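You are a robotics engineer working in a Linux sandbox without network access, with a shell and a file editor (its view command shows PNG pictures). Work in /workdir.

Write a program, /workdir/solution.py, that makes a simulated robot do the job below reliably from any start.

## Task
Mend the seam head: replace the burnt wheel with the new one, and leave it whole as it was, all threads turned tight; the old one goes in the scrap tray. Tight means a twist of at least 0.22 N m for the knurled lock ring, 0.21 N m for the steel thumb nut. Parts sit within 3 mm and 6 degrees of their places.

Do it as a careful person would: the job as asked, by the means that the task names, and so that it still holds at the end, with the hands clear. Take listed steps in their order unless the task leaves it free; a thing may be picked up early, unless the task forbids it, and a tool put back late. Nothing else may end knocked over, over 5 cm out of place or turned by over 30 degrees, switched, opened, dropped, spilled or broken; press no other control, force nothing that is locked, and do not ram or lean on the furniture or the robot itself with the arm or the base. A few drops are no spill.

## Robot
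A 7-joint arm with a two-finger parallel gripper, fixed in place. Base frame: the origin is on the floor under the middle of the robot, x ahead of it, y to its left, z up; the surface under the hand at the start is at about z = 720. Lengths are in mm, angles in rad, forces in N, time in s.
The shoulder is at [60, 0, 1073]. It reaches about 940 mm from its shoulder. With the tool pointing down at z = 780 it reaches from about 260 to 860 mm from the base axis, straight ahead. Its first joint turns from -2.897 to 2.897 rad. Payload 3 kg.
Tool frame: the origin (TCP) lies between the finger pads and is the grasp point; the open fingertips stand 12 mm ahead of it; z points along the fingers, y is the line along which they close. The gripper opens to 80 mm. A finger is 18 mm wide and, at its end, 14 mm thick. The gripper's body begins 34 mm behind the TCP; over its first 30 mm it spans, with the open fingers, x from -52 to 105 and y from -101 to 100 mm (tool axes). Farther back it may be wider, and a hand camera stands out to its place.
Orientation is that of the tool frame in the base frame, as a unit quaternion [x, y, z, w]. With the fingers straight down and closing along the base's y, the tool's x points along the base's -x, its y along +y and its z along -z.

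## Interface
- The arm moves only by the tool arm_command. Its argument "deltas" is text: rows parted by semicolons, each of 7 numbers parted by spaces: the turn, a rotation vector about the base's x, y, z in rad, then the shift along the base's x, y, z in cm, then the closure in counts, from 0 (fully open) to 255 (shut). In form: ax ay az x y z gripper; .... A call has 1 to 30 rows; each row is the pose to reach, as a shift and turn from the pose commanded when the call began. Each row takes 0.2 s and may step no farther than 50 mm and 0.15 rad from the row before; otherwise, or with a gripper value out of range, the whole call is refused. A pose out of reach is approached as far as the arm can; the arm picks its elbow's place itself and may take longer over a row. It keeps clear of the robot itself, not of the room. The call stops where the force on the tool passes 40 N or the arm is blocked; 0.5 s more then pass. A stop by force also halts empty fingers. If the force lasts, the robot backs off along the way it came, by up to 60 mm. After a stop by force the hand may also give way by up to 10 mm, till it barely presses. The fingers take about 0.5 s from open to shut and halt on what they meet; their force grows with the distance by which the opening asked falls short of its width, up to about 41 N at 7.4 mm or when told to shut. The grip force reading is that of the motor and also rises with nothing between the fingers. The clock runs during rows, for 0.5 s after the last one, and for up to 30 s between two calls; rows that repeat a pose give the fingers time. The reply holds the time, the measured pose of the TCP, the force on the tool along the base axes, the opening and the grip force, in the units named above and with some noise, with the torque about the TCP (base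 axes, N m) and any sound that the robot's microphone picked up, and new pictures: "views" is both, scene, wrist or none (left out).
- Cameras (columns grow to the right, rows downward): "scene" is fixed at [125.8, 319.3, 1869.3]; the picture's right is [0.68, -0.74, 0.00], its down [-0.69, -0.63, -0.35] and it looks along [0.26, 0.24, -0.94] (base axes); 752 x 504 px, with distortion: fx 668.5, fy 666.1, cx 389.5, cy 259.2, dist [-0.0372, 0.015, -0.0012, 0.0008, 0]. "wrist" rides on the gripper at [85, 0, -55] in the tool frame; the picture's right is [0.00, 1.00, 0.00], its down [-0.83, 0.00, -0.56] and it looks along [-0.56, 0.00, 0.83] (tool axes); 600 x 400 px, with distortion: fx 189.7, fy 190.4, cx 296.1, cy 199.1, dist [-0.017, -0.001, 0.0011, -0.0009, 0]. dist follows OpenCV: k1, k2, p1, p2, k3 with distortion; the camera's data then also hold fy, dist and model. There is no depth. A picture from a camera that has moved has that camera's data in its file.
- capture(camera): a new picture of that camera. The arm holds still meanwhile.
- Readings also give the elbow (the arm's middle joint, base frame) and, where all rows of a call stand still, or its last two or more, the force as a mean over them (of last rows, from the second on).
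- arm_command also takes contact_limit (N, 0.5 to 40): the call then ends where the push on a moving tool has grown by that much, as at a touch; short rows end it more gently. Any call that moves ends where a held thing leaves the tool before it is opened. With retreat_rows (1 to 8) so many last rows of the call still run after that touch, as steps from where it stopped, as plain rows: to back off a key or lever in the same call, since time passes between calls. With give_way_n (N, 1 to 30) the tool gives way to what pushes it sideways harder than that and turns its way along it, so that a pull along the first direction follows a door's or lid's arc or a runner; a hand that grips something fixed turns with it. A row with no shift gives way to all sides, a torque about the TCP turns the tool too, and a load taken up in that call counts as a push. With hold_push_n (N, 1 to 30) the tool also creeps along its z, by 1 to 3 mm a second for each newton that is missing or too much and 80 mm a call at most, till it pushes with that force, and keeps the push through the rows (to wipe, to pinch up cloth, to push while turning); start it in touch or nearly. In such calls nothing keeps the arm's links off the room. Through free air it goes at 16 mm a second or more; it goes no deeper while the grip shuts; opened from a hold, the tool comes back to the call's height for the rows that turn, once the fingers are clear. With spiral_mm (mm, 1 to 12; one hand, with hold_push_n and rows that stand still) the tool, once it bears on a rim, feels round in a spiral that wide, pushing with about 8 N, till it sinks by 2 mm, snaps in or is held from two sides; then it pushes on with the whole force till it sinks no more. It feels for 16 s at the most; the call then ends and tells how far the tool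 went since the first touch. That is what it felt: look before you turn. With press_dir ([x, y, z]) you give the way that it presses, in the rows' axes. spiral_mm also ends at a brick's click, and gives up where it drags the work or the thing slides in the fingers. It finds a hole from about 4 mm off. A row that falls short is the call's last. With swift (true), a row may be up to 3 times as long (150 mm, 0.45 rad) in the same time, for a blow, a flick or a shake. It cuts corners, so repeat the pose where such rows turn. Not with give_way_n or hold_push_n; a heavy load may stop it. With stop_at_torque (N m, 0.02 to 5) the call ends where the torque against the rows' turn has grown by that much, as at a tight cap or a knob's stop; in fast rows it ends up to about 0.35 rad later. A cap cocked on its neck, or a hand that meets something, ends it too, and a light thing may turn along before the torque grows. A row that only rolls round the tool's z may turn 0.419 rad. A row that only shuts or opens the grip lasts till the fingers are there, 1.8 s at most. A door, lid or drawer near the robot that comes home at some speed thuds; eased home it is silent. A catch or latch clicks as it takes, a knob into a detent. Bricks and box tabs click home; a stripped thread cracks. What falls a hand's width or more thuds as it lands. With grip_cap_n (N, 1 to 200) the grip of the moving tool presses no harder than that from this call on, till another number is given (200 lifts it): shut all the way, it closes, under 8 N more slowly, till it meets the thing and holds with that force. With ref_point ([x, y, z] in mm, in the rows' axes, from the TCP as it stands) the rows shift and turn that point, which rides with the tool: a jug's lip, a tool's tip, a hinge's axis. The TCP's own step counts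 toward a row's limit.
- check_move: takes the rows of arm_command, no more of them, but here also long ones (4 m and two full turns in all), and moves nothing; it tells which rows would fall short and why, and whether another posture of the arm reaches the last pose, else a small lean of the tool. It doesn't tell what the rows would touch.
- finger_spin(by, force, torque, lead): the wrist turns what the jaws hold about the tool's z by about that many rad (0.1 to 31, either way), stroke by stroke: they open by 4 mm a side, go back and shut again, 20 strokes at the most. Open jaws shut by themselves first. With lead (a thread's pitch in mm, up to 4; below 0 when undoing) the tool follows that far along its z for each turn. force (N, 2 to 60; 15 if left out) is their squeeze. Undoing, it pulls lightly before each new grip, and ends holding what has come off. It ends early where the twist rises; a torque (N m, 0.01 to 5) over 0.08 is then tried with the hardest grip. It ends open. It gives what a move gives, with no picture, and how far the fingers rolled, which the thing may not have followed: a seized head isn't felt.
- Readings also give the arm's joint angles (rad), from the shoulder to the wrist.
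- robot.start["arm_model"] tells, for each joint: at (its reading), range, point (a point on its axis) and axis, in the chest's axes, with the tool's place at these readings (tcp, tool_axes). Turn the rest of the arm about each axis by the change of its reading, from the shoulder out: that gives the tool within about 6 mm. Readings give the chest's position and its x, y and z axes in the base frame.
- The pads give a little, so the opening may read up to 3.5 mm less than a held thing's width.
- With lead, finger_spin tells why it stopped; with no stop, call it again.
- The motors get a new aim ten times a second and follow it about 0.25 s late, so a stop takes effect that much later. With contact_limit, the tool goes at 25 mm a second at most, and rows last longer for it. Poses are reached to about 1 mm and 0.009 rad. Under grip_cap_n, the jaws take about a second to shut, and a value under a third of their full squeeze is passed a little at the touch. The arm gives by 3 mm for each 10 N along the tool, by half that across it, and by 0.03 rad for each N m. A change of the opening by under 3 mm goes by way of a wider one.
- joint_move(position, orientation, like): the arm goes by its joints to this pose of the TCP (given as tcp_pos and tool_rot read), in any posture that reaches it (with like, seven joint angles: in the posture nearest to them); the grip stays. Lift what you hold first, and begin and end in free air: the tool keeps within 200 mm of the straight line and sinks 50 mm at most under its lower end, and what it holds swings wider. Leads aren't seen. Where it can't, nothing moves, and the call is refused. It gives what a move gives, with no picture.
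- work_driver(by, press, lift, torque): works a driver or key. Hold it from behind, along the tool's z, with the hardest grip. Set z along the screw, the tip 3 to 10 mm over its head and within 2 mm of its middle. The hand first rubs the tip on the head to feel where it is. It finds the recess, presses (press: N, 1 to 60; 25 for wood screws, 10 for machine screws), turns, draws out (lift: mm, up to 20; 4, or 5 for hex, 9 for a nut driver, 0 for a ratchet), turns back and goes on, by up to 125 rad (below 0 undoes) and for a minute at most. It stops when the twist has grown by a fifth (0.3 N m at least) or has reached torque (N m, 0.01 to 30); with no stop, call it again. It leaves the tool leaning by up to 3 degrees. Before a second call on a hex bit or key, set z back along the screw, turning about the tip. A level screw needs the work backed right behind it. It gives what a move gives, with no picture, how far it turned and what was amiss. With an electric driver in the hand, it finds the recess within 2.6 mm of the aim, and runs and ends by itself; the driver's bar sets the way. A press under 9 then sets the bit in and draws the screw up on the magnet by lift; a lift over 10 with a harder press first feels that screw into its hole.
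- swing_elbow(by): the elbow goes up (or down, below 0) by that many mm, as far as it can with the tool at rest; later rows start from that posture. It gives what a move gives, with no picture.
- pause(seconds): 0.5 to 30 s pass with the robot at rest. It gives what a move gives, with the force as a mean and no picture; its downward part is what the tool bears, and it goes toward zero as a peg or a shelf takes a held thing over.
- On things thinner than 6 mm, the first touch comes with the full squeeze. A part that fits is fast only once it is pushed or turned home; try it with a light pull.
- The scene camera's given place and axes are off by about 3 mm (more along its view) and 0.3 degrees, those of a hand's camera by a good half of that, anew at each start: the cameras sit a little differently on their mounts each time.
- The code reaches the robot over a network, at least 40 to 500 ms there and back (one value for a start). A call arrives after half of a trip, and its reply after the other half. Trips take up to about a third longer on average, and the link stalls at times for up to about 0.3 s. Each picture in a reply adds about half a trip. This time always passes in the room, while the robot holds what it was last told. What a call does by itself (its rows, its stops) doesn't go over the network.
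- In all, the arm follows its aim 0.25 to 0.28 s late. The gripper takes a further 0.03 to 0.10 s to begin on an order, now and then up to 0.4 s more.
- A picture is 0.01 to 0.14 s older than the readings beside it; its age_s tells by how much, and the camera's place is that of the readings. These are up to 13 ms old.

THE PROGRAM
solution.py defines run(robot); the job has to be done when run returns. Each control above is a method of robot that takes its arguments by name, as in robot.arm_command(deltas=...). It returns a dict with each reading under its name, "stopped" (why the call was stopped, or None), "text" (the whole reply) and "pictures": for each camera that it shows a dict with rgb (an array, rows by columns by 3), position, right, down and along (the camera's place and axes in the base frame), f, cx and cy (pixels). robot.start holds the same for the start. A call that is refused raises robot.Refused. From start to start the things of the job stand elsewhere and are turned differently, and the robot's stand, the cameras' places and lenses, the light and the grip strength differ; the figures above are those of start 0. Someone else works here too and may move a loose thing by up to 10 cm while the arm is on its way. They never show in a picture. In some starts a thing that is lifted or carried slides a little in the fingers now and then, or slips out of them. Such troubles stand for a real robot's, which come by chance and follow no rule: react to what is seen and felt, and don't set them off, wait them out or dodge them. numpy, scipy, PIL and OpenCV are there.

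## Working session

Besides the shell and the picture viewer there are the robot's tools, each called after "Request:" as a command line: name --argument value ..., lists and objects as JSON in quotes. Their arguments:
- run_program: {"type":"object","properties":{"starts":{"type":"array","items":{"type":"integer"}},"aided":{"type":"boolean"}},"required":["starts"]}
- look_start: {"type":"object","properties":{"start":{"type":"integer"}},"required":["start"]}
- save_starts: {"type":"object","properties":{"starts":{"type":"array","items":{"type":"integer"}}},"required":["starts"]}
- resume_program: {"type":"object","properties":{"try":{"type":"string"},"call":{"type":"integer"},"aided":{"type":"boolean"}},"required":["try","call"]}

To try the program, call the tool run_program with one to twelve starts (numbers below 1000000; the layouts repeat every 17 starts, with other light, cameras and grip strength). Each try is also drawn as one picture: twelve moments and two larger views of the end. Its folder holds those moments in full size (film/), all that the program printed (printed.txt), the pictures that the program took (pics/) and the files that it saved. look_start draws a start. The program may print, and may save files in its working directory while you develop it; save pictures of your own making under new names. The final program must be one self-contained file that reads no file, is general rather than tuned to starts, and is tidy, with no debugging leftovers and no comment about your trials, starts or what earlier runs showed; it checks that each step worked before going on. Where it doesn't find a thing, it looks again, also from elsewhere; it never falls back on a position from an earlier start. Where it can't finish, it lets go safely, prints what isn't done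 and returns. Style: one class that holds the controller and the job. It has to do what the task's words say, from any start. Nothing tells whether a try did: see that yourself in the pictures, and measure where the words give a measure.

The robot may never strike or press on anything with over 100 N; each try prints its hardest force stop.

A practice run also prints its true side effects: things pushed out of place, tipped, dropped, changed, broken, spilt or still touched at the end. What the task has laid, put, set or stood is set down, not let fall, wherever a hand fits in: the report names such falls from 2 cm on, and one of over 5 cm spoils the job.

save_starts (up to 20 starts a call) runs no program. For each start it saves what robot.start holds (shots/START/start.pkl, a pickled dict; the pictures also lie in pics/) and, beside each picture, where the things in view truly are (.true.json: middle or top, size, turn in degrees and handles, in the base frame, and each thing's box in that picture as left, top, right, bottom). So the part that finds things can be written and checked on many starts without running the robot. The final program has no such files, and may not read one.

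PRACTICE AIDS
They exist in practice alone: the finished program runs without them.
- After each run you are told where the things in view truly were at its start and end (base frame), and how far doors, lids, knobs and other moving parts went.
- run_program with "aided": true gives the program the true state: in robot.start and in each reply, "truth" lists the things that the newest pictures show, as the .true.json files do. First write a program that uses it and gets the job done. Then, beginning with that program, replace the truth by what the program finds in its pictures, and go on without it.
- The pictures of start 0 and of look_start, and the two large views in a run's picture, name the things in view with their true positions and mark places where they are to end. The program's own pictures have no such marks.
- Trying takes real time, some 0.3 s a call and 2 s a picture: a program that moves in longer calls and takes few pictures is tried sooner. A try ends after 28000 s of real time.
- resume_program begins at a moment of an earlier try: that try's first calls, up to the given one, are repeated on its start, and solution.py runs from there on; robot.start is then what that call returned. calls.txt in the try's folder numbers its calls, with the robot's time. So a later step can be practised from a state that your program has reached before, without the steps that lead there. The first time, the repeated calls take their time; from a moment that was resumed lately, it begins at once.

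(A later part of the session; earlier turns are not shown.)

```bash
cd /workdir && wc core.py && sed -n 1,420p core.py
```

```text
 1033  6227 53339 core.py
"""Replaces the burnt wheel of a seam welder head and builds the head up again.

Lengths are in mm and angles in rad, in the base frame. A thing's pose is (x, y, z of its foot,
yaw). A stance of the tool is (x, y, z, yaw, lean), the lean being about the fingers' closing line.
The head's own axes point away from the robot, along the bridge, and up from the table.
"""
from types import SimpleNamespace

import cv2
import numpy as np
from numpy.linalg import norm
from scipy import ndimage
from scipy.optimize import least_squares
from scipy.spatial.transform import Rotation

DEG = np.pi / 180
RISE, TURN, TILT = np.eye(5)[2:]
LEAN = 45 * DEG     # keeps the palm off the spindle while the fingers reach down along it
LEANS = np.array([-25, 0, 25, 50]) * DEG    # what the table leaves room for
POST = 85           # from the spindle to each post
PALM = 34           # from the TCP back to the palm
CLEAR = 220         # height of the TCP at which a held part passes over the head
OPEN = 80
TIGHT = 0.36        # N m aimed at, well over what either thread needs
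SNUG = 0.27         # N m that will do where the fingers can give no more
ROLL = 0.38         # the longest row that turns about the tool's axis alone
TRIES = 6
CELL = 5
MAP_REACH = 600

# Hue (shifted so that red doesn't wrap), saturation and value: lowest and highest.
COLOURS = {
    'yellow': ((38, 110, 50), (54, 255, 255)),
    'red': ((8, 125, 35), (25, 255, 255)),
    'copper': ((24, 25, 40), (52, 255, 255)),
    'brass': ((28, 25, 35), (58, 255, 255)),
    'brown': ((0, 25, 0), (42, 210, 150)),
    'steel': ((0, 0, 45), (180, 75, 255)),
    'black': ((0, 0, 0), (180, 110, 130)),
}

# half, radius, height: the footprint, a rectangle widened all round, and how tall it stands.
# rims (radius, z, y) and frames (half x, half y, z): the edges that show from above.
# body (radius, from z, to z), waist: the cylinders that make a round part, and the height to grip it at.
# seat, pin: heights of the foot when fitted and of the tip of the pin that it goes over.
# roll, lean, step: the tool's attitude for fitting it, and the turns of the grasp that serve as well.
# hold, gap, width: the TCP's height over the foot, the opening to come down with, and that when held.
# pitch, thread: the lead and the length of its thread.
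KINDS = {
    'nut': dict(colour='steel', radius=15, height=18, rims=[(14.85, 18, 0), (4.7, 18, 0)],
                body=[(8, 0, 7), (15, 7, 18)], waist=12.5, reversible=False, seat=159, pin=172,
                roll=67.5 * DEG, step=45 * DEG, hold=17.5, gap=42, width=(25, 31.5), pitch=1.25, thread=7.3),
    'bridge': dict(colour='yellow', half=(15, 100), height=12, frames=[(15, 100, 12)],
                   rims=[(6.7, 12, 0), (4.8, 12, POST), (4.8, 12, -POST)], seat=147, pin=172,
                   roll=90 * DEG, step=180 * DEG, hold=14.5, gap=46, width=(26, 32)),
    'swivel': dict(colour='brass', radius=17, height=24, rims=[(13.85, 24, 0), (7, 24, 0)],
                   body=[(14, 0, 24), (17, 7, 17)], waist=12, seat=122, pin=162,
                   roll=90 * DEG, hold=16, gap=48, width=(26, 36)),
    'ring': dict(colour='black', radius=22, height=15, rims=[(21.9, 15, 0), (9.2, 15, 0)],
                 body=[(22, 0, 15)], waist=7.5, seat=103, pin=162,
                 roll=112.5 * DEG, step=45 * DEG, hold=19, gap=54, width=(37.5, 45.5), pitch=1.5, thread=9),
    'washer': dict(colour='red', radius=20, height=9, rims=[(19.9, 9, 0), (9.2, 9, 0)],
                   body=[(20, 0, 9)], waist=4.5, seat=94, pin=162, lean=LEAN, hold=15.8, gap=50, width=(34, 42)),
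    'flange': dict(colour='steel', radius=26, height=12, rims=[(25.9, 12, 0), (9.3, 12, 0)],
                   body=[(26, 0, 12)], waist=6, seat=82, pin=162, lean=LEAN, hold=16, gap=64, width=(47, 54)),
    'wheel': dict(colour='copper', radius=44.5, height=22, rims=[(44.5, 6.5, 0), (22.9, 22, 0)],
                  frames=[(10.3, 10.3, 22)], body=[(44.5, 0, 8), (23, 8, 22)], waist=17, reversible=False,
                  seat=60, pin=162, lean=LEAN, step=90 * DEG, hold=24.5, gap=58, width=(42, 48)),
    'tray': dict(colour='red', half=(75, 65), height=25, frames=[(75, 65, 25)]),
}
PLAIN = dict(half=(0, 0), radius=0, rims=[], frames=[], reversible=True, roll=180 * DEG, lean=0, step=15 * DEG,
             thread=0)
TRAY_FLOOR = 4
PLATE = (55, 110, 13)   # half sizes and height of the head's base plate
SHANK = 20              # length of the square on the spindle that the wheel sits on


def attitude(stance):
    return Rotation.from_euler('ZY', stance[3:]) * Rotation.from_quat([0, 1, 0, 0])


def upright(stance):
    return np.append(stance[:4], 0)


def fold(angle, period=2 * np.pi):
    """The angle less the nearest whole number of periods."""
    return (angle + period / 2) % period - period / 2


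def placed(points, pose):
    """Points given in a thing's own axes, in the base frame."""
    return np.asarray(points) @ Rotation.from_euler('z', pose[3]).as_matrix().T + pose[:3]


def lattice(*ticks):
    return np.stack(np.meshgrid(*ticks, indexing='ij'), -1)


def circle(radius, z, y=0.0, x=0.0):
    """Edge points, each paired with one a little farther along the edge."""
    angles = np.linspace(0, 2 * np.pi, int(np.clip(3 * radius, 16, 64)), endpoint=False)[:, None] + [0, 0.01]
    return np.stack([x + radius * np.cos(angles), y + radius * np.sin(angles), np.full_like(angles, z)], -1)


def rectangle(half_x, half_y, z):
    """Edge points, each paired with one a little farther along the edge."""
    corners = np.array([[half_x, half_y, z], [-half_x, half_y, z], [-half_x, -half_y, z], [half_x, -half_y, z]])
    sides = []
    for start, end in zip(corners, np.roll(corners, -1, 0)):
        shares = np.linspace(0.1, 0.9, int(np.clip(norm(end - start) / 5, 8, 32)))[:, None] + [0, 0.001]
        sides.append(start + shares[..., None] * (end - start))
    return np.concatenate(sides)


def edges_of(thing, pose):
    """The edges of a thing that show from above. Points on a round thing's rims don't turn with it."""
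    rims = [placed(circle(*rim), pose * [1, 1, 1, not thing.radius]) for rim in thing.rims]
    return np.concatenate(rims + [placed(rectangle(*frame), pose) for frame in thing.frames])


def contour(part, axis, sight):
    """The edges of a round part that show from a direction, about its waist, with its axis as given."""
    slant = np.clip(axis @ sight / norm(sight), -1, 1)
    pieces = [circle(radius, z) for radius, *ends in part.body for z in ends]
    if not part.frames:
        pieces += [circle(part.rims[1][0], z) for z in (0, part.height)]
    pieces += [lattice([0], [-radius, radius], np.arange(low + 1, high, 2)).reshape(-1, 1, 3) + [[0, 0, 0], [0, 0, 0.1]]
               for radius, low, high in part.body if abs(slant) < 0.9]
    pairs = np.concatenate(pieces)
    rays = pairs[:, :1] + np.arange(1, 2 * part.radius)[:, None] * [np.sqrt(1 - slant ** 2), 0, slant]
    hidden = np.any([(norm(rays[..., :2], axis=2) < radius - 0.1) & (rays[..., 2] > low) & (rays[..., 2] < high)
                     for radius, low, high in part.body], (0, 2))
    across = np.cross(axis, sight + 1e-6)
    across /= norm(across)
    return (pairs[~hidden] - [0, 0, part.waist]) @ np.array([np.cross(across, axis), across, axis])


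def resting_height(part, tilt):
    """How high the waist of a round part lies over its lowest point."""
    return max(radius * abs(np.sin(tilt)) + (part.waist - z) * np.cos(tilt) for radius, *ends in part.body for z in ends)


def block_distance(points, pose, half, radius, height):
    """Distance of points from an upright block with rounded corners; below zero inside it."""
    local = (points - pose[:3]) @ Rotation.from_euler('z', pose[3]).as_matrix()
    over = np.abs(local[..., :2]) - half
    aside = norm(np.maximum(over, 0), axis=-1) + np.minimum(over.max(-1), 0) - radius
    above = local[..., 2] - height
    return np.hypot(np.maximum(aside, 0), np.maximum(above, 0)) + np.minimum(np.maximum(aside, above), 0)


def block_corners(pose, half, radius, height):
    corners = lattice([-half[0], half[0]], [-half[1], half[1]], [0, height]).reshape(-1, 1, 3)
    return placed(corners + circle(radius, 0)[:, 0], pose).reshape(-1, 3)


def hand_points(gap):
    """Points on the fingers, palm, camera and wrist, in tool axes."""
    sides = np.array([-1, 1])
    across = np.linspace(-101, 101, 15)
    pieces = [lattice([-9, 9], sides * (gap / 2 + 14), [12, -8]), lattice([-10, 10], sides * (gap / 2 + 26), [-25]),
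              lattice([-18, 0, 18], across, [-PALM]), lattice([-30, 30], across, [-50, -95]),
              lattice([-52], np.linspace(-45, 45, 7), [-45, -70, -95]),
              lattice(np.linspace(55, 110, 5), [-24, -8, 8, 24], [-46, -85])]
    pieces += [circle(58, z)[::4, 0] for z in (-110, -160, -210, -260)]
    return np.concatenate([piece.reshape(-1, 3) for piece in pieces])


def coloured(rgb, colour):
    hsv = cv2.cvtColor(rgb, cv2.COLOR_RGB2HSV)
    hsv[..., 0] = (hsv[..., 0] + 20) % 180
    return (cv2.inRange(hsv, *COLOURS[colour]) > 0).astype(np.float32)


def local_mean(values, seen, kernel, weights=1):
    """The mean under a kernel, of what is seen; it fades where most of the kernel is hidden."""
    def spread(image, pattern):
        return cv2.filter2D(image.astype(np.float32), -1, pattern.astype(np.float32), borderType=cv2.BORDER_CONSTANT)
    return spread(values * seen, kernel * weights) / np.maximum(spread(seen, kernel), 0.6 * kernel.sum())


def grain(rgb):
    """How clearly an edge runs through each pixel (0 to 1), with twice the angle of its normal."""
    smooth = cv2.GaussianBlur(np.sqrt(rgb.astype(np.float32)), (0, 0), 0.8)
    slope = np.gradient(smooth, axis=0) + 1j * np.gradient(smooth, axis=1)
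    return (slope ** 2).sum(2) / ((np.abs(slope) ** 2).sum(2) + 0.03)


def nearest_edges(rgb, pixels, normals, reach):
    """For each pixel the edge that lies near it along its normal, and how clear that is (0 to 1)."""
    ticks = np.arange(-reach - 2, reach + 2.01, 0.25)
    spots = (pixels[:, None] + ticks[:, None] * normals[:, None]).astype(np.float32)
    profiles = cv2.remap(rgb.astype(np.float32), spots, None, cv2.INTER_CUBIC, borderMode=cv2.BORDER_REPLICATE)
    slopes = 4 * norm(ndimage.gaussian_filter1d(profiles, 2.5, axis=1, order=1), axis=2)
    peaks = (slopes > np.roll(slopes, 1, 1)) & (slopes >= np.roll(slopes, -1, 1)) & (np.abs(ticks) <= reach)
    best = (np.sqrt(slopes) * peaks * np.exp(-(ticks / reach) ** 2)).argmax(1).clip(1, len(ticks) - 2)
    before, top, after = (slopes[np.arange(len(best)), best + k] for k in (-1, 0, 1))
    shifts = ticks[best] + np.clip((before - after) / np.minimum(before - 2 * top + after, -1e-6), -1, 1) / 8
    return pixels + shifts[:, None] * normals, np.clip((top - 3) / 12, 0, 1) * peaks.any(1)


class SeamHeadRepair:
    """The controller and the job.

    InterruptedError breaks off one attempt at moving a part; RuntimeError ends the job.
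    """

    def __init__(self, robot):
        self.robot = robot
        self.now = robot.start
        self.shoulder = np.array(robot.start['arm_model']['point'][0][:2])
        self.gap = OPEN
        self.held = self.grip = None
        self.mount = np.zeros(6)
        self.head = self.room = self.table_tint = None
        self.read_tool(self.bearing(self.now['tcp_pos']) + 45 * DEG)
        self.sync()
        self.stack = [self.thing('clamp flange', 'flange'), self.thing('fibre washer', 'washer'),
                      self.thing('knurled lock ring', 'ring'), self.thing('water swivel', 'swivel'),
                      self.thing('bearing bridge', 'bridge'), self.thing('left thumb nut', 'nut', side=POST),
                      self.thing('right thumb nut', 'nut', side=-POST)]
        self.bridge = self.stack[4]
        self.burnt = self.thing('burnt wheel', 'wheel', colour='brown')
        self.wheel = self.thing('new wheel', 'wheel')
        self.tray = self.thing('scrap tray', 'tray')
        self.things = [*self.stack, self.burnt, self.wheel, self.tray]
        self.steps = [(part, self.park, 'take off') for part in (*self.stack[::-1], self.burnt)]
        self.steps += [(self.burnt, self.scrap, 'scrap')]
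        self.steps += [(part, self.fit, 'fit') for part in (self.wheel, *self.stack)]

    @staticmethod
    def thing(name, kind, side=0, **changes):
        return SimpleNamespace(**{**PLAIN, **KINDS[kind], **changes}, name=name, kind=kind, side=side,
                               pose=None, on_pin=False, astray=False, lowest=-np.inf, failed_yaws=[])

    # ---- moving ----

    def bearing(self, place):
        return np.arctan2(place[1] - self.shoulder[1], place[0] - self.shoulder[0])

    def read_tool(self, near_yaw):
        self.tool_rot = Rotation.from_quat(self.now['tool_rot'])
        yaw, lean, _ = (self.tool_rot * attitude(np.zeros(5)).inv()).as_euler('ZYX')
        self.tool = np.array([*self.now['tcp_pos'], near_yaw + fold(yaw - near_yaw), lean])

    def sync(self):
        """Counts the next rows from where the tool truly is."""
        self.aim, self.aim_rot = self.tool, self.tool_rot

    def rows_text(self, rows):
        lines = []
        for stance, gap in rows:
            span = stance - self.aim
            turn = (attitude(stance) * self.aim_rot.inv()).as_rotvec()
            if turn[2] * span[3] < -1:
                turn *= 1 - 2 * np.pi / norm(turn)
            numbers = [*turn, *span[:3] / 10]
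            lines.append(' '.join(f'{n:.5f}' for n in numbers) + f' {round(255 * (1 - gap / OPEN))}')
        return '; '.join(lines)

    def send(self, rows, **options):
        """Runs rows of (stance, gap) and tells whether they all ran."""
        last, self.gap = rows[-1]
        self.now = self.robot.arm_command(deltas=self.rows_text(rows), **options)
        self.read_tool((self.aim[3] + last[3]) / 2)
        whole = not self.now['stopped'] and 'out of reach' not in self.now['text']
        if whole and 'hold_push_n' not in options:
            self.aim, self.aim_rot = last, attitude(last)
        else:
            self.sync()
        if self.held and self.now['gripper_width'] < self.held.width[0] / 2:
            part = self.held
            part.pose, part.on_pin, part.astray, self.held = self.held_pose(), False, True, None
            raise InterruptedError(f'the {part.name} slipped out')
        return whole

    @staticmethod
    def path(start, goal, gap, stride=45, swing=0.13):
        span = goal - start
        count = int(np.ceil(max(norm(span[:3]) / stride, norm(span[3:]) / swing, 1)))
        return [(start + span * k / count, gap) for k in range(1, count + 1)]

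    def follow(self, rows, **options):
        return all(self.send(rows[k:k + 30], **options) for k in range(0, len(rows), 30))

    def move(self, goal, stride=45, **options):
        return self.follow(self.path(self.aim, goal, self.gap, stride), **options)

    def roll(self, goal, gap, then=()):
        """Opens to a gap and turns about the upright tool's axis."""
        start = np.array([*goal[:3], self.aim[3], 0])
        return self.follow([(self.aim, gap), (start, gap), *self.path(start, goal, gap, swing=ROLL), *then])

    def jaws(self, gap):
        if gap != self.gap or gap and abs(gap - self.now['gripper_width']) > 3:
            self.send([(self.aim, gap)])

    def in_reach(self, *stances):
        try:
            reply = self.robot.check_move(deltas=self.rows_text([(stance, self.gap) for stance in stances]))
        except self.robot.Refused:
            return False
        return 'fall short' not in reply['text']

    def aloft(self, stance):
        return stance + max(self.head[2] + CLEAR - stance[2], 0) * RISE

    def route(self, goal):
        """Stances that lead over everything to above the goal, such that the goal is then in reach."""
        start, end = self.aloft(self.aim), self.aloft(goal)
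        routes = [[end]] if min(start[4], end[4]) > 0.1 else []
        routes.append([upright(start), upright(end), end])
        if start[4] > 0.1:
            sideways = np.array([*start[:3], self.bearing(start) + 90 * DEG, start[4]])
            routes.append([sideways, upright(sideways), upright(end), end])
        return next((stances for stances in routes if self.in_reach(start, *stances, goal)), None)

    def unwind(self):
        """Where the arm's posture bars the way to a plain one, goes there by the joints; tells if it did."""
        plain = np.array([*placed([-150, 0, CLEAR + 150], self.head), self.parking_yaw(), 0])
        if self.route(plain):
            return False
        self.rise()
        self.move(np.append(plain[:3], self.aim[3:]))
        self.now = self.robot.joint_move(position=plain[:3].tolist(), orientation=attitude(plain).as_quat().tolist(),
                                         like=[float(self.bearing(plain)), 0.1, 0, 2, 0, 1.1, -0.9])
        self.read_tool(plain[3])
        self.sync()
        return True

    def first_in_reach(self, stances):
        def first():
            return next((stance for stance in stances if self.route(stance)), None)
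        found = first()
        return first() if found is None and self.unwind() else found

    def raise_elbow(self):
        """Brings the elbow back up where it has sunk far out to one side."""
        elbow = np.array(self.now['elbow'])
        aside = norm(elbow[:2] - self.shoulder) * np.sin(self.bearing(elbow) - self.bearing(self.tool))
        if abs(aside) > 200 and abs(self.aim[4]) < 0.1:
            self.now = self.robot.swing_elbow(by=250)
            self.read_tool(self.aim[3])
            self.sync()

    def rise(self):
        goal = self.aloft(self.aim)
        if goal[2] > self.aim[2] + 3 and not any(self.move(goal, stride=25) for _ in range(3)):
            raise RuntimeError('the hand is stuck')

    def travel(self, goal, above=0):
        """Goes up, across and down to so far above the goal."""
        self.rise()
        self.raise_elbow()
        hover = goal + above * RISE
        stances = self.route(goal) or self.unwind() and self.route(goal)
        if not stances:
            raise InterruptedError('a place was out of reach')
        if hover[2] >= stances[-1][2]:
            stances.pop()
        for stance in [*stances, hover]:
            if np.abs(stance - self.aim).max() > 0.01 and not self.move(stance):
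                raise InterruptedError('the arm was stopped on its way')

    def lower(self, goal, stride=4, guided=False):
        """Comes down by feel; tells whether it got there. A touch counts once it is felt twice.

        Guided, the hand goes along with what pushes it aside.
        """
        limit = 5
        for touches in range(20):
            height = self.tool[2]
            if self.move(goal, stride=stride, contact_limit=limit):
                if self.tool[2] < goal[2] + 2.7:
                    return True
                self.move(self.tool)
            if touches and height - self.tool[2] < 0.6:
                break
            stride = 2
            if guided:
                goal = np.append(self.tool[:2] + 0.1 * np.array(self.now['contact_force'][:2]), goal[2:])
                limit = 8 if self.tool[2] > goal[2] + 8 else 5
        return False

    # ---- seeing ----

    def look(self, camera='wrist'):
        return self.prepare(self.robot.capture(camera=camera)['pictures'][camera], camera)

    def prepare(self, picture, camera):
        """Adds to a picture the mask of what the hand leaves in view."""
        picture = dict(picture, wrist=camera == 'wrist', rgb=np.ascontiguousarray(picture['rgb'], np.uint8))
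        picture['clear'] = np.pad(np.ones(np.array(picture['rgb'].shape[:2]) - 6, np.uint8), 3)
        if picture['wrist']:
            inner = self.now['gripper_width'] / 2 - 1
            for side in (-1, 1):
                tip = lattice([-10, 10], side * np.array([inner, inner + 16]), [13, -10])
                root = lattice([-11, 11], side * np.array([inner + 4, inner + 28]), [-25, -40])
                self.blot(picture, self.tool_rot.apply(np.reshape([tip, root], (-1, 3))) + self.tool[:3])
            brim = self.project(picture, self.tool_rot.apply([18, 0, 2 - PALM]) + self.tool[:3])
            picture['clear'][int(brim[1]):] = 0
        return picture

    def blot(self, picture, points):
        cv2.fillConvexPoly(picture['clear'], cv2.convexHull(self.project(picture, points).astype(np.int32)), 0)

    def project(self, picture, points, mount=None):
        local = (points - np.array(picture['position'])) @ np.array([picture[k] for k in ('right', 'down', 'along')]).T
        if picture['wrist']:
            mount = self.mount if mount is None else mount
            local = (local - mount[:3]) @ Rotation.from_rotvec(mount[3:]).as_matrix()
        depth = np.maximum(local[..., 2], norm(local[..., :2], axis=-1) / 2.5 + 1e-6)
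        x, y = local[..., 0] / depth, local[..., 1] / depth
        k1, k2, p1, p2, k3 = picture.get('dist', np.zeros(5))
        r2 = x * x + y * y
        gain = 1 + r2 * (k1 + r2 * (k2 + r2 * k3))
        column = picture['f'] * (x * gain + 2 * p1 * x * y + p2 * (r2 + 2 * x * x)) + picture['cx']
        row = picture.get('fy', picture['f']) * (y * gain + 2 * p2 * x * y + p1 * (r2 + 2 * y * y)) + picture['cy']
        return np.stack([column, row], -1)
```

```bash
cd /workdir && sed -n 420,900p core.py
```

```text
        return np.stack([column, row], -1)

    def plan_view(self, picture, centre, reach, step):
        """The picture laid on a level plane: the plane's points, their colours and which are seen."""
        ticks = np.arange(-reach, reach + step / 2, step)
        points = lattice(ticks, ticks, [0])[:, :, 0] + centre[:3]
        pixels = self.project(picture, points).astype(np.float32)
        return (points, cv2.remap(picture['rgb'], pixels, None, cv2.INTER_LINEAR),
                cv2.remap(picture['clear'], pixels, None, cv2.INTER_NEAREST))

    def match_round(self, picture, thing, near, reach):
        """Rates the places round about by the thing's two rims and its colour between them."""
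        step = 1.0 if reach < 200 else 1.5
        (outer, *_), (inner, *_) = thing.rims
        ticks = np.arange(-int(outer / step) - 2, int(outer / step) + 3) * step
        offsets = ticks[:, None] + 1j * ticks
        distance, doubled = np.abs(offsets), 2 * np.angle(offsets)
        score = 0
        for (radius, z, _), share in zip(thing.rims[::-1], (0.3, 0.7)):
            points, view, seen = self.plan_view(picture, near[:3] + [0, 0, z], reach + outer, step)
            edges = grain(view)
            band = np.clip(1 - np.abs(distance - radius) / step, 0, 1)
            score += share * (local_mean(edges.real, seen, band, np.cos(doubled))
                              + local_mean(edges.imag, seen, band, np.sin(doubled)))
        paint = local_mean(coloured(view, thing.colour), seen, (distance > inner + 1) & (distance < outer - 1))
        return points, score * np.clip(2 * paint, 0, 1), np.full(score.shape, near[3])

    def match_block(self, picture, thing, near, reach):
        """Rates the places round about by how well the thing's colour fills its top and no more."""
        step = 3
        size = norm(thing.half) + 15
        points, view, seen = self.plan_view(picture, near[:3] + [0, 0, thing.height], reach + size, step)
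        paint = coloured(view, thing.colour)
        ticks = np.arange(-int(size / step), int(size / step) + 1) * step
        yaws = near[3] + np.arange(-90, 90, 3) * DEG
        scores = []
        for yaw in yaws:
            outside = block_distance(lattice(ticks, ticks, [0])[:, :, 0], np.array([0, 0, 0, yaw]), thing.half, 0, 99)
            scores.append(local_mean(paint, seen, (outside < 0) & (outside > -20))
                          - 0.6 * local_mean(paint, seen, (outside > 0) & (outside < 12)))
        return points, np.max(scores, 0), yaws[np.argmax(scores, 0)]

    def spot(self, picture, thing, near, reach):
        """The likeliest pose of a thing within reach of a pose, and its score (up to 1)."""
        match = self.match_round if thing.radius else self.match_block
        points, scores, yaws = match(picture, thing, near, reach)
        allowed = norm(points[..., :2] - near[:2], axis=-1) <= reach
        for other in self.loose_things(but=thing):
            if 'tray' not in (thing.kind, other.kind):
                allowed &= block_distance(points, other.pose, other.half, 10, 99) > 0
        best = np.unravel_index(np.argmax(scores * allowed), scores.shape)
        pose = np.array([*points[best][:2], near[2], yaws[best]])
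        return pose, scores[best] * allowed[best]

    def fit_edges(self, pictures, model, guess, spread, reaches, start=None):
        """Fits values such that model(values), an outline and a camera mount, meets the pictures' edges.

        Also gives the share of the outline in view that then lies on an edge.
        """
        values = guess if start is None else start
        for reach in reaches:
            found, in_view = [], 0
            for picture in pictures:
                pixels = self.project(picture, *model(values))
                normals = (pixels[:, 1] - pixels[:, 0])[:, ::-1] * [-1, 1]
                normals /= norm(normals, axis=1, keepdims=True) + 1e-9
                edges, weights = nearest_edges(picture['rgb'], pixels[:, 0], normals, reach)
                seen = cv2.remap(picture['clear'], pixels.astype(np.float32), None, cv2.INTER_NEAREST)[:, 0]
                found.append((picture, edges, normals, weights * seen))
                in_view += int(seen.sum())
            weights = np.concatenate([entry[3] for entry in found])

            def misses(trial):
                outline, mount = model(trial)
                return np.concatenate([((self.project(picture, outline[:, 0], mount) - edges) * normals).sum(1)
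                                       for picture, edges, normals, _ in found])

            def costs(trial):
                scaled = misses(trial) / max(0.3, reach / 5)
                return np.append(0.5 * weights * np.sign(scaled) * np.sqrt(np.log1p(scaled ** 2)),
                                 (trial - guess) / spread)

            values = least_squares(costs, values, x_scale=spread, max_nfev=12).x
        return values, ((np.abs(misses(values)) < 1) & (weights > 0.1)).sum() / max(in_view, 1)

    def locate(self, picture, thing, near, reach):
        """Finds a resting thing in a picture and notes its pose; tells whether it was there."""
        pose, score = self.spot(picture, thing, near, reach)
        if score < (0.6 if thing.radius else 0.5):
            return False

        def fit(yaw):
            return self.fit_edges([picture], lambda v: (edges_of(thing, v), None), np.append(pose[:3], yaw),
                                  np.array([3, 3, 0.01, 0.3 if thing.frames else 1e-4]), (4, 2.5, 1.5))

        turns = np.arange(0, 90, 22.5) * DEG if thing is self.wheel else [0]
        thing.pose, _ = max((fit(pose[3] + turn) for turn in turns), key=lambda result: result[1])
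        return True

    def match_lying(self, pictures, part, near):
        """The score, waist and axis of the best fit of a round part that lies anyhow near a place."""
        grains = [grain(picture['rgb']) * picture['clear'] for picture in pictures]

        def rate(axis, middle, shifts):
            scores = 0
            for picture, edges in zip(pictures, grains):
                pixels = self.project(picture, middle + contour(part, axis, picture['position'] - middle))
                normals = np.exp(-2j * np.angle((pixels[:, 1] - pixels[:, 0]) @ [1, -1j]))
                moves = self.project(picture, middle + shifts) - self.project(picture, middle)
                columns, rows = np.rint(pixels[:, :1] + moves).astype(int).T
                found = edges[rows.clip(0, edges.shape[0] - 1), columns.clip(0, edges.shape[1] - 1)]
                scores = scores + (found @ normals).real / len(normals) / len(pictures)
            return scores.max(), middle + shifts[scores.argmax()], axis

        def refine(match):
            for step in (1, 1, 0.5, 0.5):
                _, middle, axis = match
                shifts = step * lattice(*[[-2, -1, 0, 1, 2]] * 3).reshape(-1, 3)
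                axes = axis + 0.08 * step * np.vstack([np.zeros(3), np.eye(3), -np.eye(3)])
                match = max((rate(trial / norm(trial), middle, shifts) for trial in axes), key=lambda m: m[0])
            return match

        ticks = np.arange(-15, 16, 1.5)
        spread = lattice(ticks, ticks, np.arange(-0.5, 6, 2)).reshape(-1, 3)
        matches = []
        for tilt in np.linspace(0, np.pi, 17)[:9 if part.reversible else None]:
            for turn in np.linspace(0, 2 * np.pi, int(30 * np.sin(tilt)) + 1, endpoint=False):
                axis = Rotation.from_euler('ZY', [turn, tilt]).apply([0, 0, 1])
                matches.append(rate(axis, near[:3] + [0, 0, resting_height(part, tilt)], spread))
        matches.sort(key=lambda m: -m[0])
        score, waist, axis = max(map(refine, matches[:12]), key=lambda m: m[0])
        paint = []
        for picture in pictures:
            outside = dict(picture, clear=np.ones_like(picture['clear']))
            self.blot(outside, waist + contour(part, axis, picture['position'] - waist)[:, 0])
            inside = outside['clear'] == 0
            paint.append(coloured(picture['rgb'], part.colour)[inside].sum() / max(inside.sum(), 1))
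        return score * min(4 * np.mean(paint), 1), waist, axis

    def lookouts(self, near):
        """Pictures of the table from one place after another."""
        facing = self.bearing(near)
        for forward, left, turn in ((-40, 0, 0), (-120, 0, 90), (-80, 180, 0), (-80, -180, 0), (-200, 0, 0)):
            place = placed([forward, left, 0], np.array([*near[:2], self.head[2] + CLEAR + 70, facing]))
            out = place[:2] - self.shoulder
            place[:2] = self.shoulder + out * np.clip(norm(out), 340, 700) / norm(out)
            try:
                self.travel(np.array([*place, self.bearing(place) + turn * DEG, 0]))
            except InterruptedError:
                continue
            yield self.past_load(self.look())
            yield self.look('scene')

    def past_load(self, picture):
        """The picture without what a held part hides."""
        picture = dict(picture, clear=picture['clear'].copy())
        if self.held:
            self.blot(picture, block_corners(self.held_pose(), self.held.half, self.held.radius + 2, self.held.height))
        return picture

    def search(self, thing):
        """Looks for a thing that isn't where it was."""
        near = self.head if thing.pose is None else np.array([*thing.pose[:2], self.head[2], thing.pose[3]])
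        if not any(self.locate(picture, thing, near, 450) for picture in self.lookouts(near)):
            raise RuntimeError(f'the {thing.name} is nowhere to be seen')

    def see_grip(self, picture):
        """Measures how the held part sits in the fingers; tells whether it was seen clearly."""
        part, closing = self.held, self.tool_rot.apply([0, 1, 0])
        middle = np.array([0, 0, part.height / 2])

        def model(values):
            edges = edges_of(part, np.append(-middle, values[3]))
            return edges @ Rotation.from_rotvec(values[4] * closing).as_matrix().T + values[:3] + middle, None

        guess = np.append(self.held_pose(), self.tool[4] - self.grip.lean)
        values, share = self.fit_edges([picture], model, guess, np.array([3, 3, 3, 0.05, 0.1]), (7, 5, 3, 1.5))
        if share > 0.68:
            self.note_grip(values[:4], values[4] if abs(values[4]) > (0.01 if part is self.bridge else 0.05) else 0)
            self.grip.offset[1] /= 2
        return share > 0.68

    # ---- the work place ----

    def find_bridge(self):
        """A first pose of the head, from the yellow of its bridge."""
        def sight(picture, near, reach):
            pose, score = self.spot(picture, self.bridge, near + [0, 0, self.bridge.seat, 0], reach)
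            facing = self.bearing(pose)
            if score > 0.4:
                self.head = np.array([*pose[:2], near[2], facing + fold(pose[3] - facing, np.pi)])
            return score > 0.4

        facing = self.bearing(self.tool)
        ahead = self.head = np.append(placed([550, 0, 0], np.array([*self.shoulder, 720, facing])), facing)
        if not sight(self.prepare(self.robot.start['pictures']['scene'], 'scene'), ahead, 650):
            if not any(sight(picture, ahead, 650) for picture in self.lookouts(ahead)):
                raise RuntimeError('the seam head is nowhere to be seen')
        for picture in self.lookouts(self.head):
            if picture['wrist'] and sight(picture, self.head, 150):
                return picture
        raise RuntimeError('the seam head is nowhere to be seen')

    def measure_head(self):
        """Fits the head's pose and the hand camera's mount to pictures from all sides."""
        outline = np.concatenate(
            [rectangle(15, 100, 159), rectangle(*PLATE), circle(6.7, 159)]
            + [circle(radius, 177, side) for radius in (14.9, 4.4) for side in (-POST, POST)]
            + [circle(4.7, 17.6, y, x) for x in (-43, 43) for y in (-98, 98)])
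        pictures = [self.find_bridge()]
        over = np.append(self.head, 0) + (CLEAR + 10) * RISE
        self.travel(over)
        for turn in (-75, 0, 90, 180):
            stance = over + turn * DEG * TURN
            self.roll(stance, OPEN, then=[(stance, OPEN)] * 2)
            pictures.append(self.look())
        stance = np.array([*placed([-40, 0, CLEAR], self.head), stance[3], 25 * DEG])
        self.follow(self.path(self.aim, stance, OPEN) + [(stance, OPEN)] * 2)
        pictures.append(self.look())
        values, share = self.fit_edges(
            pictures, lambda v: (placed(outline, v), v[4:]), np.append(self.head, self.mount),
            np.array([15, 15, 15, 0.1, 2, 2, 3, 0.004, 0.004, 0.003]), (10, 8, 5, 3, 2, 1.5))
        if share < 0.5:
            raise RuntimeError('the seam head does not look as it should')
        self.head, self.mount = values[:4], values[4:]
        return pictures

    def survey(self):
        self.jaws(OPEN)
        pictures = self.measure_head() + [self.look('scene')]
        for part in (*self.stack, self.burnt):
            part.pose, part.on_pin = self.seat(part), True
        for thing in (self.wheel, self.tray):
            if not any(self.locate(picture, thing, self.head, 450) for picture in pictures):
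                self.search(thing)
        self.map_room(pictures + [self.prepare(self.robot.start['pictures']['scene'], 'scene')])

    def bare_table(self, picture, centre, reach, step):
        """A level plane's points, which of them show the bare table, and which are seen at all."""
        points, view, seen = self.plan_view(picture, centre, reach, step)
        logs = np.log(cv2.GaussianBlur(view.astype(np.float32), (0, 0), 0.7) + 4)
        tint, seen = logs - logs.mean(2, keepdims=True), seen > 0
        near = seen & (norm(points - centre[:3], axis=2) < 320)
        if self.table_tint is None:
            front = norm(points[..., :2] - self.shoulder, axis=2) < norm(centre[:2] - self.shoulder)
            self.table_tint = np.median(tint[near & front], 0)
        alike = near & (tint @ self.table_tint > 0.6 * self.table_tint @ self.table_tint)
        usual = np.median(tint[alike], 0) if alike.any() else self.table_tint
        return points, seen & (norm(tint - usual, axis=2) < 0.35 * norm(self.table_tint)), seen

    def map_room(self, pictures):
        """Maps how far each place is from ground that is neither bare table nor a known thing."""
        points, bare, _ = zip(*[self.bare_table(picture, self.head, MAP_REACH, CELL) for picture in pictures])
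        unknown = ~ndimage.binary_opening(np.any(bare, 0)) & (self.known_distance(points[0]) > 12)
        unknown = ndimage.binary_opening(unknown, iterations=2)
        self.room = CELL * (ndimage.distance_transform_edt(~unknown) - ndimage.distance_transform_edt(unknown))

    def mark_blocked(self, place):
        ticks = np.arange(len(self.room)) * CELL - MAP_REACH
        self.room = np.minimum(self.room, norm(lattice(ticks, ticks) + self.head[:2] - place[:2], axis=2))

    def room_at(self, points):
        cells = np.moveaxis(points[..., :2] - self.head[:2] + MAP_REACH, -1, 0) / CELL
        return ndimage.map_coordinates(self.room, cells, order=1, mode='nearest')

    def seat(self, part):
        return np.append(placed([0, part.side, part.seat], self.head), self.head[3])

    def known_things(self, but=None):
        return [thing for thing in self.things if thing.pose is not None and not thing.astray and thing is not but]

    def loose_things(self, but):
        return [thing for thing in self.known_things(but) if not thing.on_pin and thing is not self.held]

    def blocks(self, but):
        """The head's plate, boss, spindle and posts, and the things, as upright blocks."""
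        blocks = [(self.head, PLATE[:2], 0, 18), (self.head, (0, 0), 38, 60), (self.head, (0, 0), 13, 162)]
        blocks += [(np.append(placed([0, side, 0], self.head), 0), (0, 0), 9, 172) for side in (-POST, POST)]
        return blocks + [(thing.pose, thing.half, thing.radius, thing.height) for thing in self.known_things(but)]

    def known_distance(self, points, but=None):
        return np.min([block_distance(points, *block) for block in self.blocks(but)], 0)

    def clearance(self, points, but):
        """Distance of points from all but one thing. What is unknown is taken to rise steeply."""
        return np.minimum(self.known_distance(points, but), self.room_at(points) + 0.4 * (points[..., 2] - self.head[2]))

    def hand_clearance(self, part, stance, shifts=np.zeros(3)):
        points = attitude(stance).apply(hand_points(part.gap)) + stance[:3]
        distances = self.clearance(points + shifts[..., None, :], part)
        return distances.min(-1)

    # ---- taking and putting ----

    def grasp_stance(self, part, yaw, lean):
        """A leaning finger meets the part with its lower corner, which lies a little ahead of the TCP."""
        place = placed([2 * lean / LEAN, 0, part.hold], np.append(part.pose[:3], yaw))
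        if part.on_pin:
            place[2] = max(place[2], part.lowest + 1 + min(0.6 * (part.pose - self.seat(part))[2], 2.2))
        return np.array([*place, yaw, lean])

    def choose_grasp(self, part, to_fit):
        """The grasp in reach with the most room; to fit the part, only one that serves for that."""
        middle = self.bearing(part.pose) + 45 * DEG
        options = []
        for lean in [part.lean] if to_fit or not part.radius else [0, LEAN / 2, LEAN]:
            for turn in np.arange(0, 2 * np.pi - 0.01, 15 * DEG if part.radius and not to_fit else part.step):
                yaw = middle + fold(part.pose[3] + part.roll + turn - middle)
                stance = self.grasp_stance(part, yaw, lean)
                room = self.hand_clearance(part, stance)
                if abs(yaw - middle) < 145 * DEG and room > (8 if to_fit else -10):
                    options.append((min(room, 20) - 2 * abs(yaw - self.parking_yaw()) - 8 * lean, stance))
        options.sort(key=lambda option: -option[0])
        return next((stance for _, stance in options[:12] if self.route(stance)), None)

    def parking_yaw(self):
        return self.head[3] + 90 * DEG

    def note_grip(self, pose, tilt=0.0):
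        self.grip = SimpleNamespace(offset=self.tool_rot.inv().apply(pose[:3] - self.tool[:3]),
                                    turn=self.tool[3] - pose[3], lean=self.tool[4] - tilt)

    def held_pose(self):
        return np.append(self.tool[:3] + self.tool_rot.apply(self.grip.offset), self.tool[3] - self.grip.turn)

    def carrying_stance(self, place, yaw):
        """The stance near a yaw that stands the held part on a place, square to that yaw."""
        stance = np.array([*place[:3], yaw + fold(self.grip.turn - self.held.roll, self.held.step), self.grip.lean])
        stance[:3] -= attitude(stance).apply(self.grip.offset)
        return stance

    def grips(self, part):
        return part.width[0] < self.now['gripper_width'] < part.width[1]

    def close_on(self, part, stance):
        """Comes down round a part and shuts the fingers on it; tells whether they hold it."""
        self.jaws(part.gap)
        if not self.lower(stance):
            if self.tool[2] > stance[2] + 4:
                raise InterruptedError(f'the hand met something on its way down to the {part.name}')
            self.move(self.aim + 0.8 * RISE)
        self.jaws(0)
        return self.grips(part)

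    def feel_spindle(self, ring, stance):
        """Finds the height at which the palm meets the spindle; the fingers then barely reach the ring."""
        expected = self.head[2] + ring.pin - PALM
        stance = stance + (expected - stance[2]) * RISE
        if not self.lower(stance + 4 * RISE) or self.lower(stance - 4 * RISE, stride=1):
            raise InterruptedError('the tip of the spindle was not where it should be')
        ring.lowest = self.tool[2]
        self.move(self.aim + 3 * RISE)

    def lift(self, part):
        self.note_grip(part.pose)
        self.grip.offset[1] = 0
        self.held = part
        if part.on_pin:
            self.move(self.aim + (self.head[2] + part.pin + 5 - part.pose[2]) * RISE, stride=8)
        part.on_pin = False
        self.rise()

    def take_off(self, part):
        """Takes a part off its pin."""
        stance = self.grasp_stance(part, self.stroke(part)[0] if part.thread else self.head[3] + part.roll, part.lean)
        self.jaws(part.gap)
        self.travel(stance, above=self.head[2] + max(part.pin, part.seat + part.height) + 28 - stance[2])
        if part.kind == 'ring':
            self.feel_spindle(part, stance)
        if part.thread:
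            self.pinch(part, stance[3])
            self.unscrew(part)
        elif not self.close_on(part, stance):
            raise InterruptedError(f'the fingers did not close on the {part.name}')
        self.lift(part)

    def pick_up(self, part, to_fit):
        """Takes a part from the table, after a last look at it from just above."""
        for _ in range(TRIES):
            stance = self.choose_grasp(part, to_fit)
            if stance is None and to_fit:
                self.carry(part, self.park)
                continue
            if stance is None:
                raise RuntimeError(f'there is no way to grasp the {part.name}')
            self.jaws(OPEN)
            self.travel(stance, above=50)
            before = part.pose
            if not self.locate(self.look(), part, before, 130):
                self.search(part)
                continue
            turn = fold(part.pose[3] - before[3], part.step)
            if norm((part.pose - before)[:2]) < 6 and abs(turn) < 10 * DEG:
                if not self.close_on(part, self.grasp_stance(part, stance[3] + turn, stance[4])):
                    raise InterruptedError(f'the fingers did not close on the {part.name}')
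                self.lift(part)
                return
        raise RuntimeError(f'the {part.name} could not be picked up')

    def let_go(self, part):
        part.pose, self.held = self.held_pose(), None
        self.jaws(part.gap)
        self.rise()

    def set_down(self, part, stance, level):
        """Lowers the held part until it rests at a level, and lets go."""
        if self.lower(stance + 5 * RISE, stride=5) and self.lower(stance - 10 * RISE, stride=2):
            raise InterruptedError(f'nothing bore the {part.name}')
        if self.tool[2] > stance[2] + 7:
            raise InterruptedError(f'something lies under the {part.name}')
        self.let_go(part)
        part.pose[2] = level

    def park(self, part):
        """Stands the held part on a free spot from which it can be taken to be fitted."""
        spots = placed(lattice(np.arange(-340, -80, 20), np.arange(-340, 341, 20), [0]).reshape(-1, 3), self.head)
        spots = spots[norm(spots[:, :2] - self.shoulder, axis=1) > 350]
        putting = self.carrying_stance(np.zeros(3), self.parking_yaw())
        taking = np.array([0, 0, part.hold, self.parking_yaw(), part.lean])
        footprint = edges_of(part, np.array([0, 0, 0, putting[3] - self.grip.turn]))[:, 0] * [1, 1, 0]
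        room = np.min([self.clearance(footprint + spots[:, None], part).min(1) - 15,
                       self.hand_clearance(part, putting, spots), self.hand_clearance(part, taking, spots)], 0)
        merit = np.minimum(room, 28) - 0.03 * norm(spots - self.head[:3], axis=1)
        for best in np.argsort(-merit)[:12]:
            stance = putting + np.append(spots[best], [0, 0])
            if room[best] > 0 and self.route(stance):
                self.travel(stance, above=35)
                self.set_down(part, stance, self.head[2])
                return
        raise RuntimeError(f'there is no room to put the {part.name} down')

    def scrap(self, part):
        """Lays the held part in the middle of the tray."""
        for _ in range(TRIES):
            before = self.tray.pose
            floor = before[:3] + [0, 0, TRAY_FLOOR]
            stances = [self.carrying_stance(floor, self.bearing(floor)) + turn * TURN
                       for turn in np.arange(-45, 136, 15) * DEG]
            stance = max(stances, key=lambda s: min(self.hand_clearance(part, s + 25 * RISE), 40)
                         - abs(s[3] - self.aim[3]))
            self.travel(stance, above=CLEAR - 30)
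            if not self.locate(self.look_past_load(), self.tray, before, 150):
                self.search(self.tray)
            elif norm((self.tray.pose - before)[:2]) < 8:
                stance[:2] += (self.tray.pose - before)[:2]
                self.move(stance + 35 * RISE)
                self.set_down(part, stance, floor[2])
                return
        raise RuntimeError('the scrap tray could not be reached')

    # ---- fitting ----

    def fit(self, part):
        """Puts the held part over its pin and down on its seat, and turns a thread tight."""
        seat = self.seat(part)
        rest = seat + [0, 0, part.thread, 0]
        depth = part.pin - part.seat - part.thread
        self.travel(self.carrying_stance(rest, seat[3] + part.roll), above=depth + 20)
        self.see_grip(part)
        goal = self.carrying_stance(rest, seat[3] + part.roll)
        self.move(goal + (depth + 8) * RISE, stride=4)
        for _ in range(4):
            self.lower(goal - 4 * RISE, stride=3, guided=True)
            height = self.tool[2]
            if height < goal[2] + 2.5:
                break
            self.send([(self.aim, 0)], hold_push_n=4 if part is self.bridge else 8, spiral_mm=3, press_dir=[0, 0, -1])
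            if self.tool[2] > height - 1.5:
                raise InterruptedError(f'the {part.name} did not go over its pin')
            goal[:2] = self.tool[:2]
        if abs(self.tool[2] - goal[2]) > 3.5:
            raise InterruptedError(f'the {part.name} did not come to its seat')
        part.pose, part.on_pin, self.held = rest, True, None
        if part.thread:
            self.screw(part)
        self.jaws(part.gap)
        self.rise()

    def stroke(self, part):
        """The yaws between which a knurled part is turned, both square to its flats."""
        if part.kind == 'ring':
```

```bash
cd /workdir && sed -n 898,1040p core.py
```

```text
    def stroke(self, part):
        """The yaws between which a knurled part is turned, both square to its flats."""
        if part.kind == 'ring':
            return self.head[3] + np.array([22.5, 157.5]) * DEG
        facing = self.bearing(part.pose)
        return facing + fold(self.head[3] - facing, part.step) + np.array([-67.5, 157.5]) * DEG

    def pinch(self, part, yaw):
        stance = self.grasp_stance(part, yaw, 0)
        if not any(self.close_on(part, stance - deeper * RISE) for deeper in (0, 0.3, 0.6, 1, 2)):
            raise InterruptedError(f'the fingers did not close on the {part.name}')

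    def regrip(self, part, toward):
        """Lets go, turns back by whole flats and takes the part again."""
        yaw = toward + fold(self.tool[3] - toward, part.step)
        if abs(yaw - self.tool[3]) > abs(toward - self.tool[3]) + 5 * DEG:
            yaw += np.sign(self.tool[3] - toward) * part.step
        stance = self.grasp_stance(part, yaw, 0)
        if stance[2] < part.lowest + 3:
            self.roll(stance + 2.5 * RISE, part.gap)
        elif self.roll(stance, part.gap, then=[(stance, part.gap), (stance, 0)]) and self.grips(part):
            return
        self.pinch(part, yaw)

    def wind(self, part, yaw, press=0.0, swing=ROLL, **options):
        """Turns the gripped part about its own axis to a yaw of the tool, following its thread."""
        start, seat = self.tool, self.seat(part)[2]
        centre, before = complex(*part.pose[:2]), complex(*start[:2])

        def lead(turn):
            return np.clip(part.pose[2] + part.pitch * turn / (2 * np.pi), seat, seat + part.thread) - part.pose[2]

        rows = []
        for to in np.linspace(self.aim[3], yaw, int(abs(yaw - self.aim[3]) / swing) + 2):
            place = centre + (before - centre) * np.exp(1j * (to - start[3]))
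            rows.append((np.array([place.real, place.imag, start[2] + lead(to - start[3]) - press, to, 0]), 0))
        whole = self.follow(rows, **options)
        turn = self.tool[3] - start[3]
        if abs(turn) > 2:
            felt = (complex(*self.tool[:2]) - before * np.exp(1j * turn)) / (1 - np.exp(1j * turn))
            centre += (felt - centre) / 2
        part.pose = np.array([centre.real, centre.imag, part.pose[2] + lead(turn), part.pose[3]])
        return whole

    def comes_off(self, part):
        """Tries the gripped part with a light pull."""
        start, height = self.aim, self.tool[2]
        self.send([(start + 4 * RISE, 0)] * 2)
        if self.grips(part) and self.tool[2] > height + 2.7 and self.now['contact_force'][2] > -4:
            return True
        self.jaws(part.gap)
        self.move(start)
        return False

    def unscrew(self, part):
        first, last = self.stroke(part)
        free = self.seat(part)[2] + part.thread
        for _ in range(int((part.thread / part.pitch + 5) * 2 * np.pi / (last - first))):
            self.wind(part, last)
            if part.pose[2] > free - 0.01:
                height = self.tool[2]
                if self.comes_off(part):
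                    part.pose[2] += self.tool[2] - height
                    return
            self.regrip(part, first)
        raise RuntimeError(f'the {part.name} does not come off')

    def screw(self, part):
        """Runs the part down its thread, then tightens it in small steps by the twist that is felt.

        A twist doesn't count while the palm rubs on the spindle.
        """
        first, last = self.stroke(part)
        needed = part.thread / part.pitch * 2 * np.pi
        turned = twist = firm = 0.0
        careful = snug_steps = 0
        self.regrip(part, last)
        while turned < needed + 6 * np.pi and firm < TIGHT and snug_steps < 20:
            start = self.aim[3]
            if careful or twist > 0.12:
                self.wind(part, start - 0.04)
                careful = max(careful - 1, 0)
            elif not self.wind(part, first, press=0.8 if turned < 2 * np.pi else 0.0, stop_at_torque=0.15,
                               swing=ROLL if turned + start - first < needed - np.pi else ROLL / 2):
                careful = 3
            turned += max(start - self.aim[3], 0.01)
            before, twist = twist, self.now['torque'][2]
            rubs = self.tool[2] < part.lowest + 0.25
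            if not rubs:
                firm = max(firm, min(before, twist), twist - 0.12)
            snug_steps += firm > SNUG
            if firm < TIGHT and (self.aim[3] < first + 0.02 or rubs and twist > 0.12 or not self.grips(part)):
                self.regrip(part, last)
                careful = max(careful, 3 * (twist > 0.12))
        if firm < SNUG:
            raise InterruptedError(f'the {part.name} did not turn tight')
        if turned < needed - 3 * np.pi:
            raise InterruptedError(f'the {part.name} jammed before it was down')

    # ---- the job ----

    def carry(self, part, deliver):
        """Takes a part from where it is and delivers it, beginning anew after a mishap."""
        for _ in range(TRIES):
            try:
                if part.on_pin:
                    self.take_off(part)
                elif not self.held:
                    self.pick_up(part, deliver == self.fit)
                deliver(part)
                return
            except InterruptedError as mishap:
                print(f'Trying again: {mishap}.')
                if not self.held:
                    self.jaws(part.gap)
        raise RuntimeError(f'the {part.name} could not be put in its place')

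    def mend(self):
        self.survey()
        for part in (*self.stack[::-1], self.burnt):
            self.carry(part, self.park)
        self.carry(self.burnt, self.scrap)
        for part in (self.wheel, *self.stack):
            self.carry(part, self.fit)
        self.move(self.aim + 60 * RISE)

    def run(self):
        try:
            self.mend()
            print('The seam head is mended.')
        except (RuntimeError, InterruptedError, self.robot.Refused) as trouble:
            print(f'Not done: {trouble}.')


def run(robot):
    SeamHeadRepair(robot).run()
```

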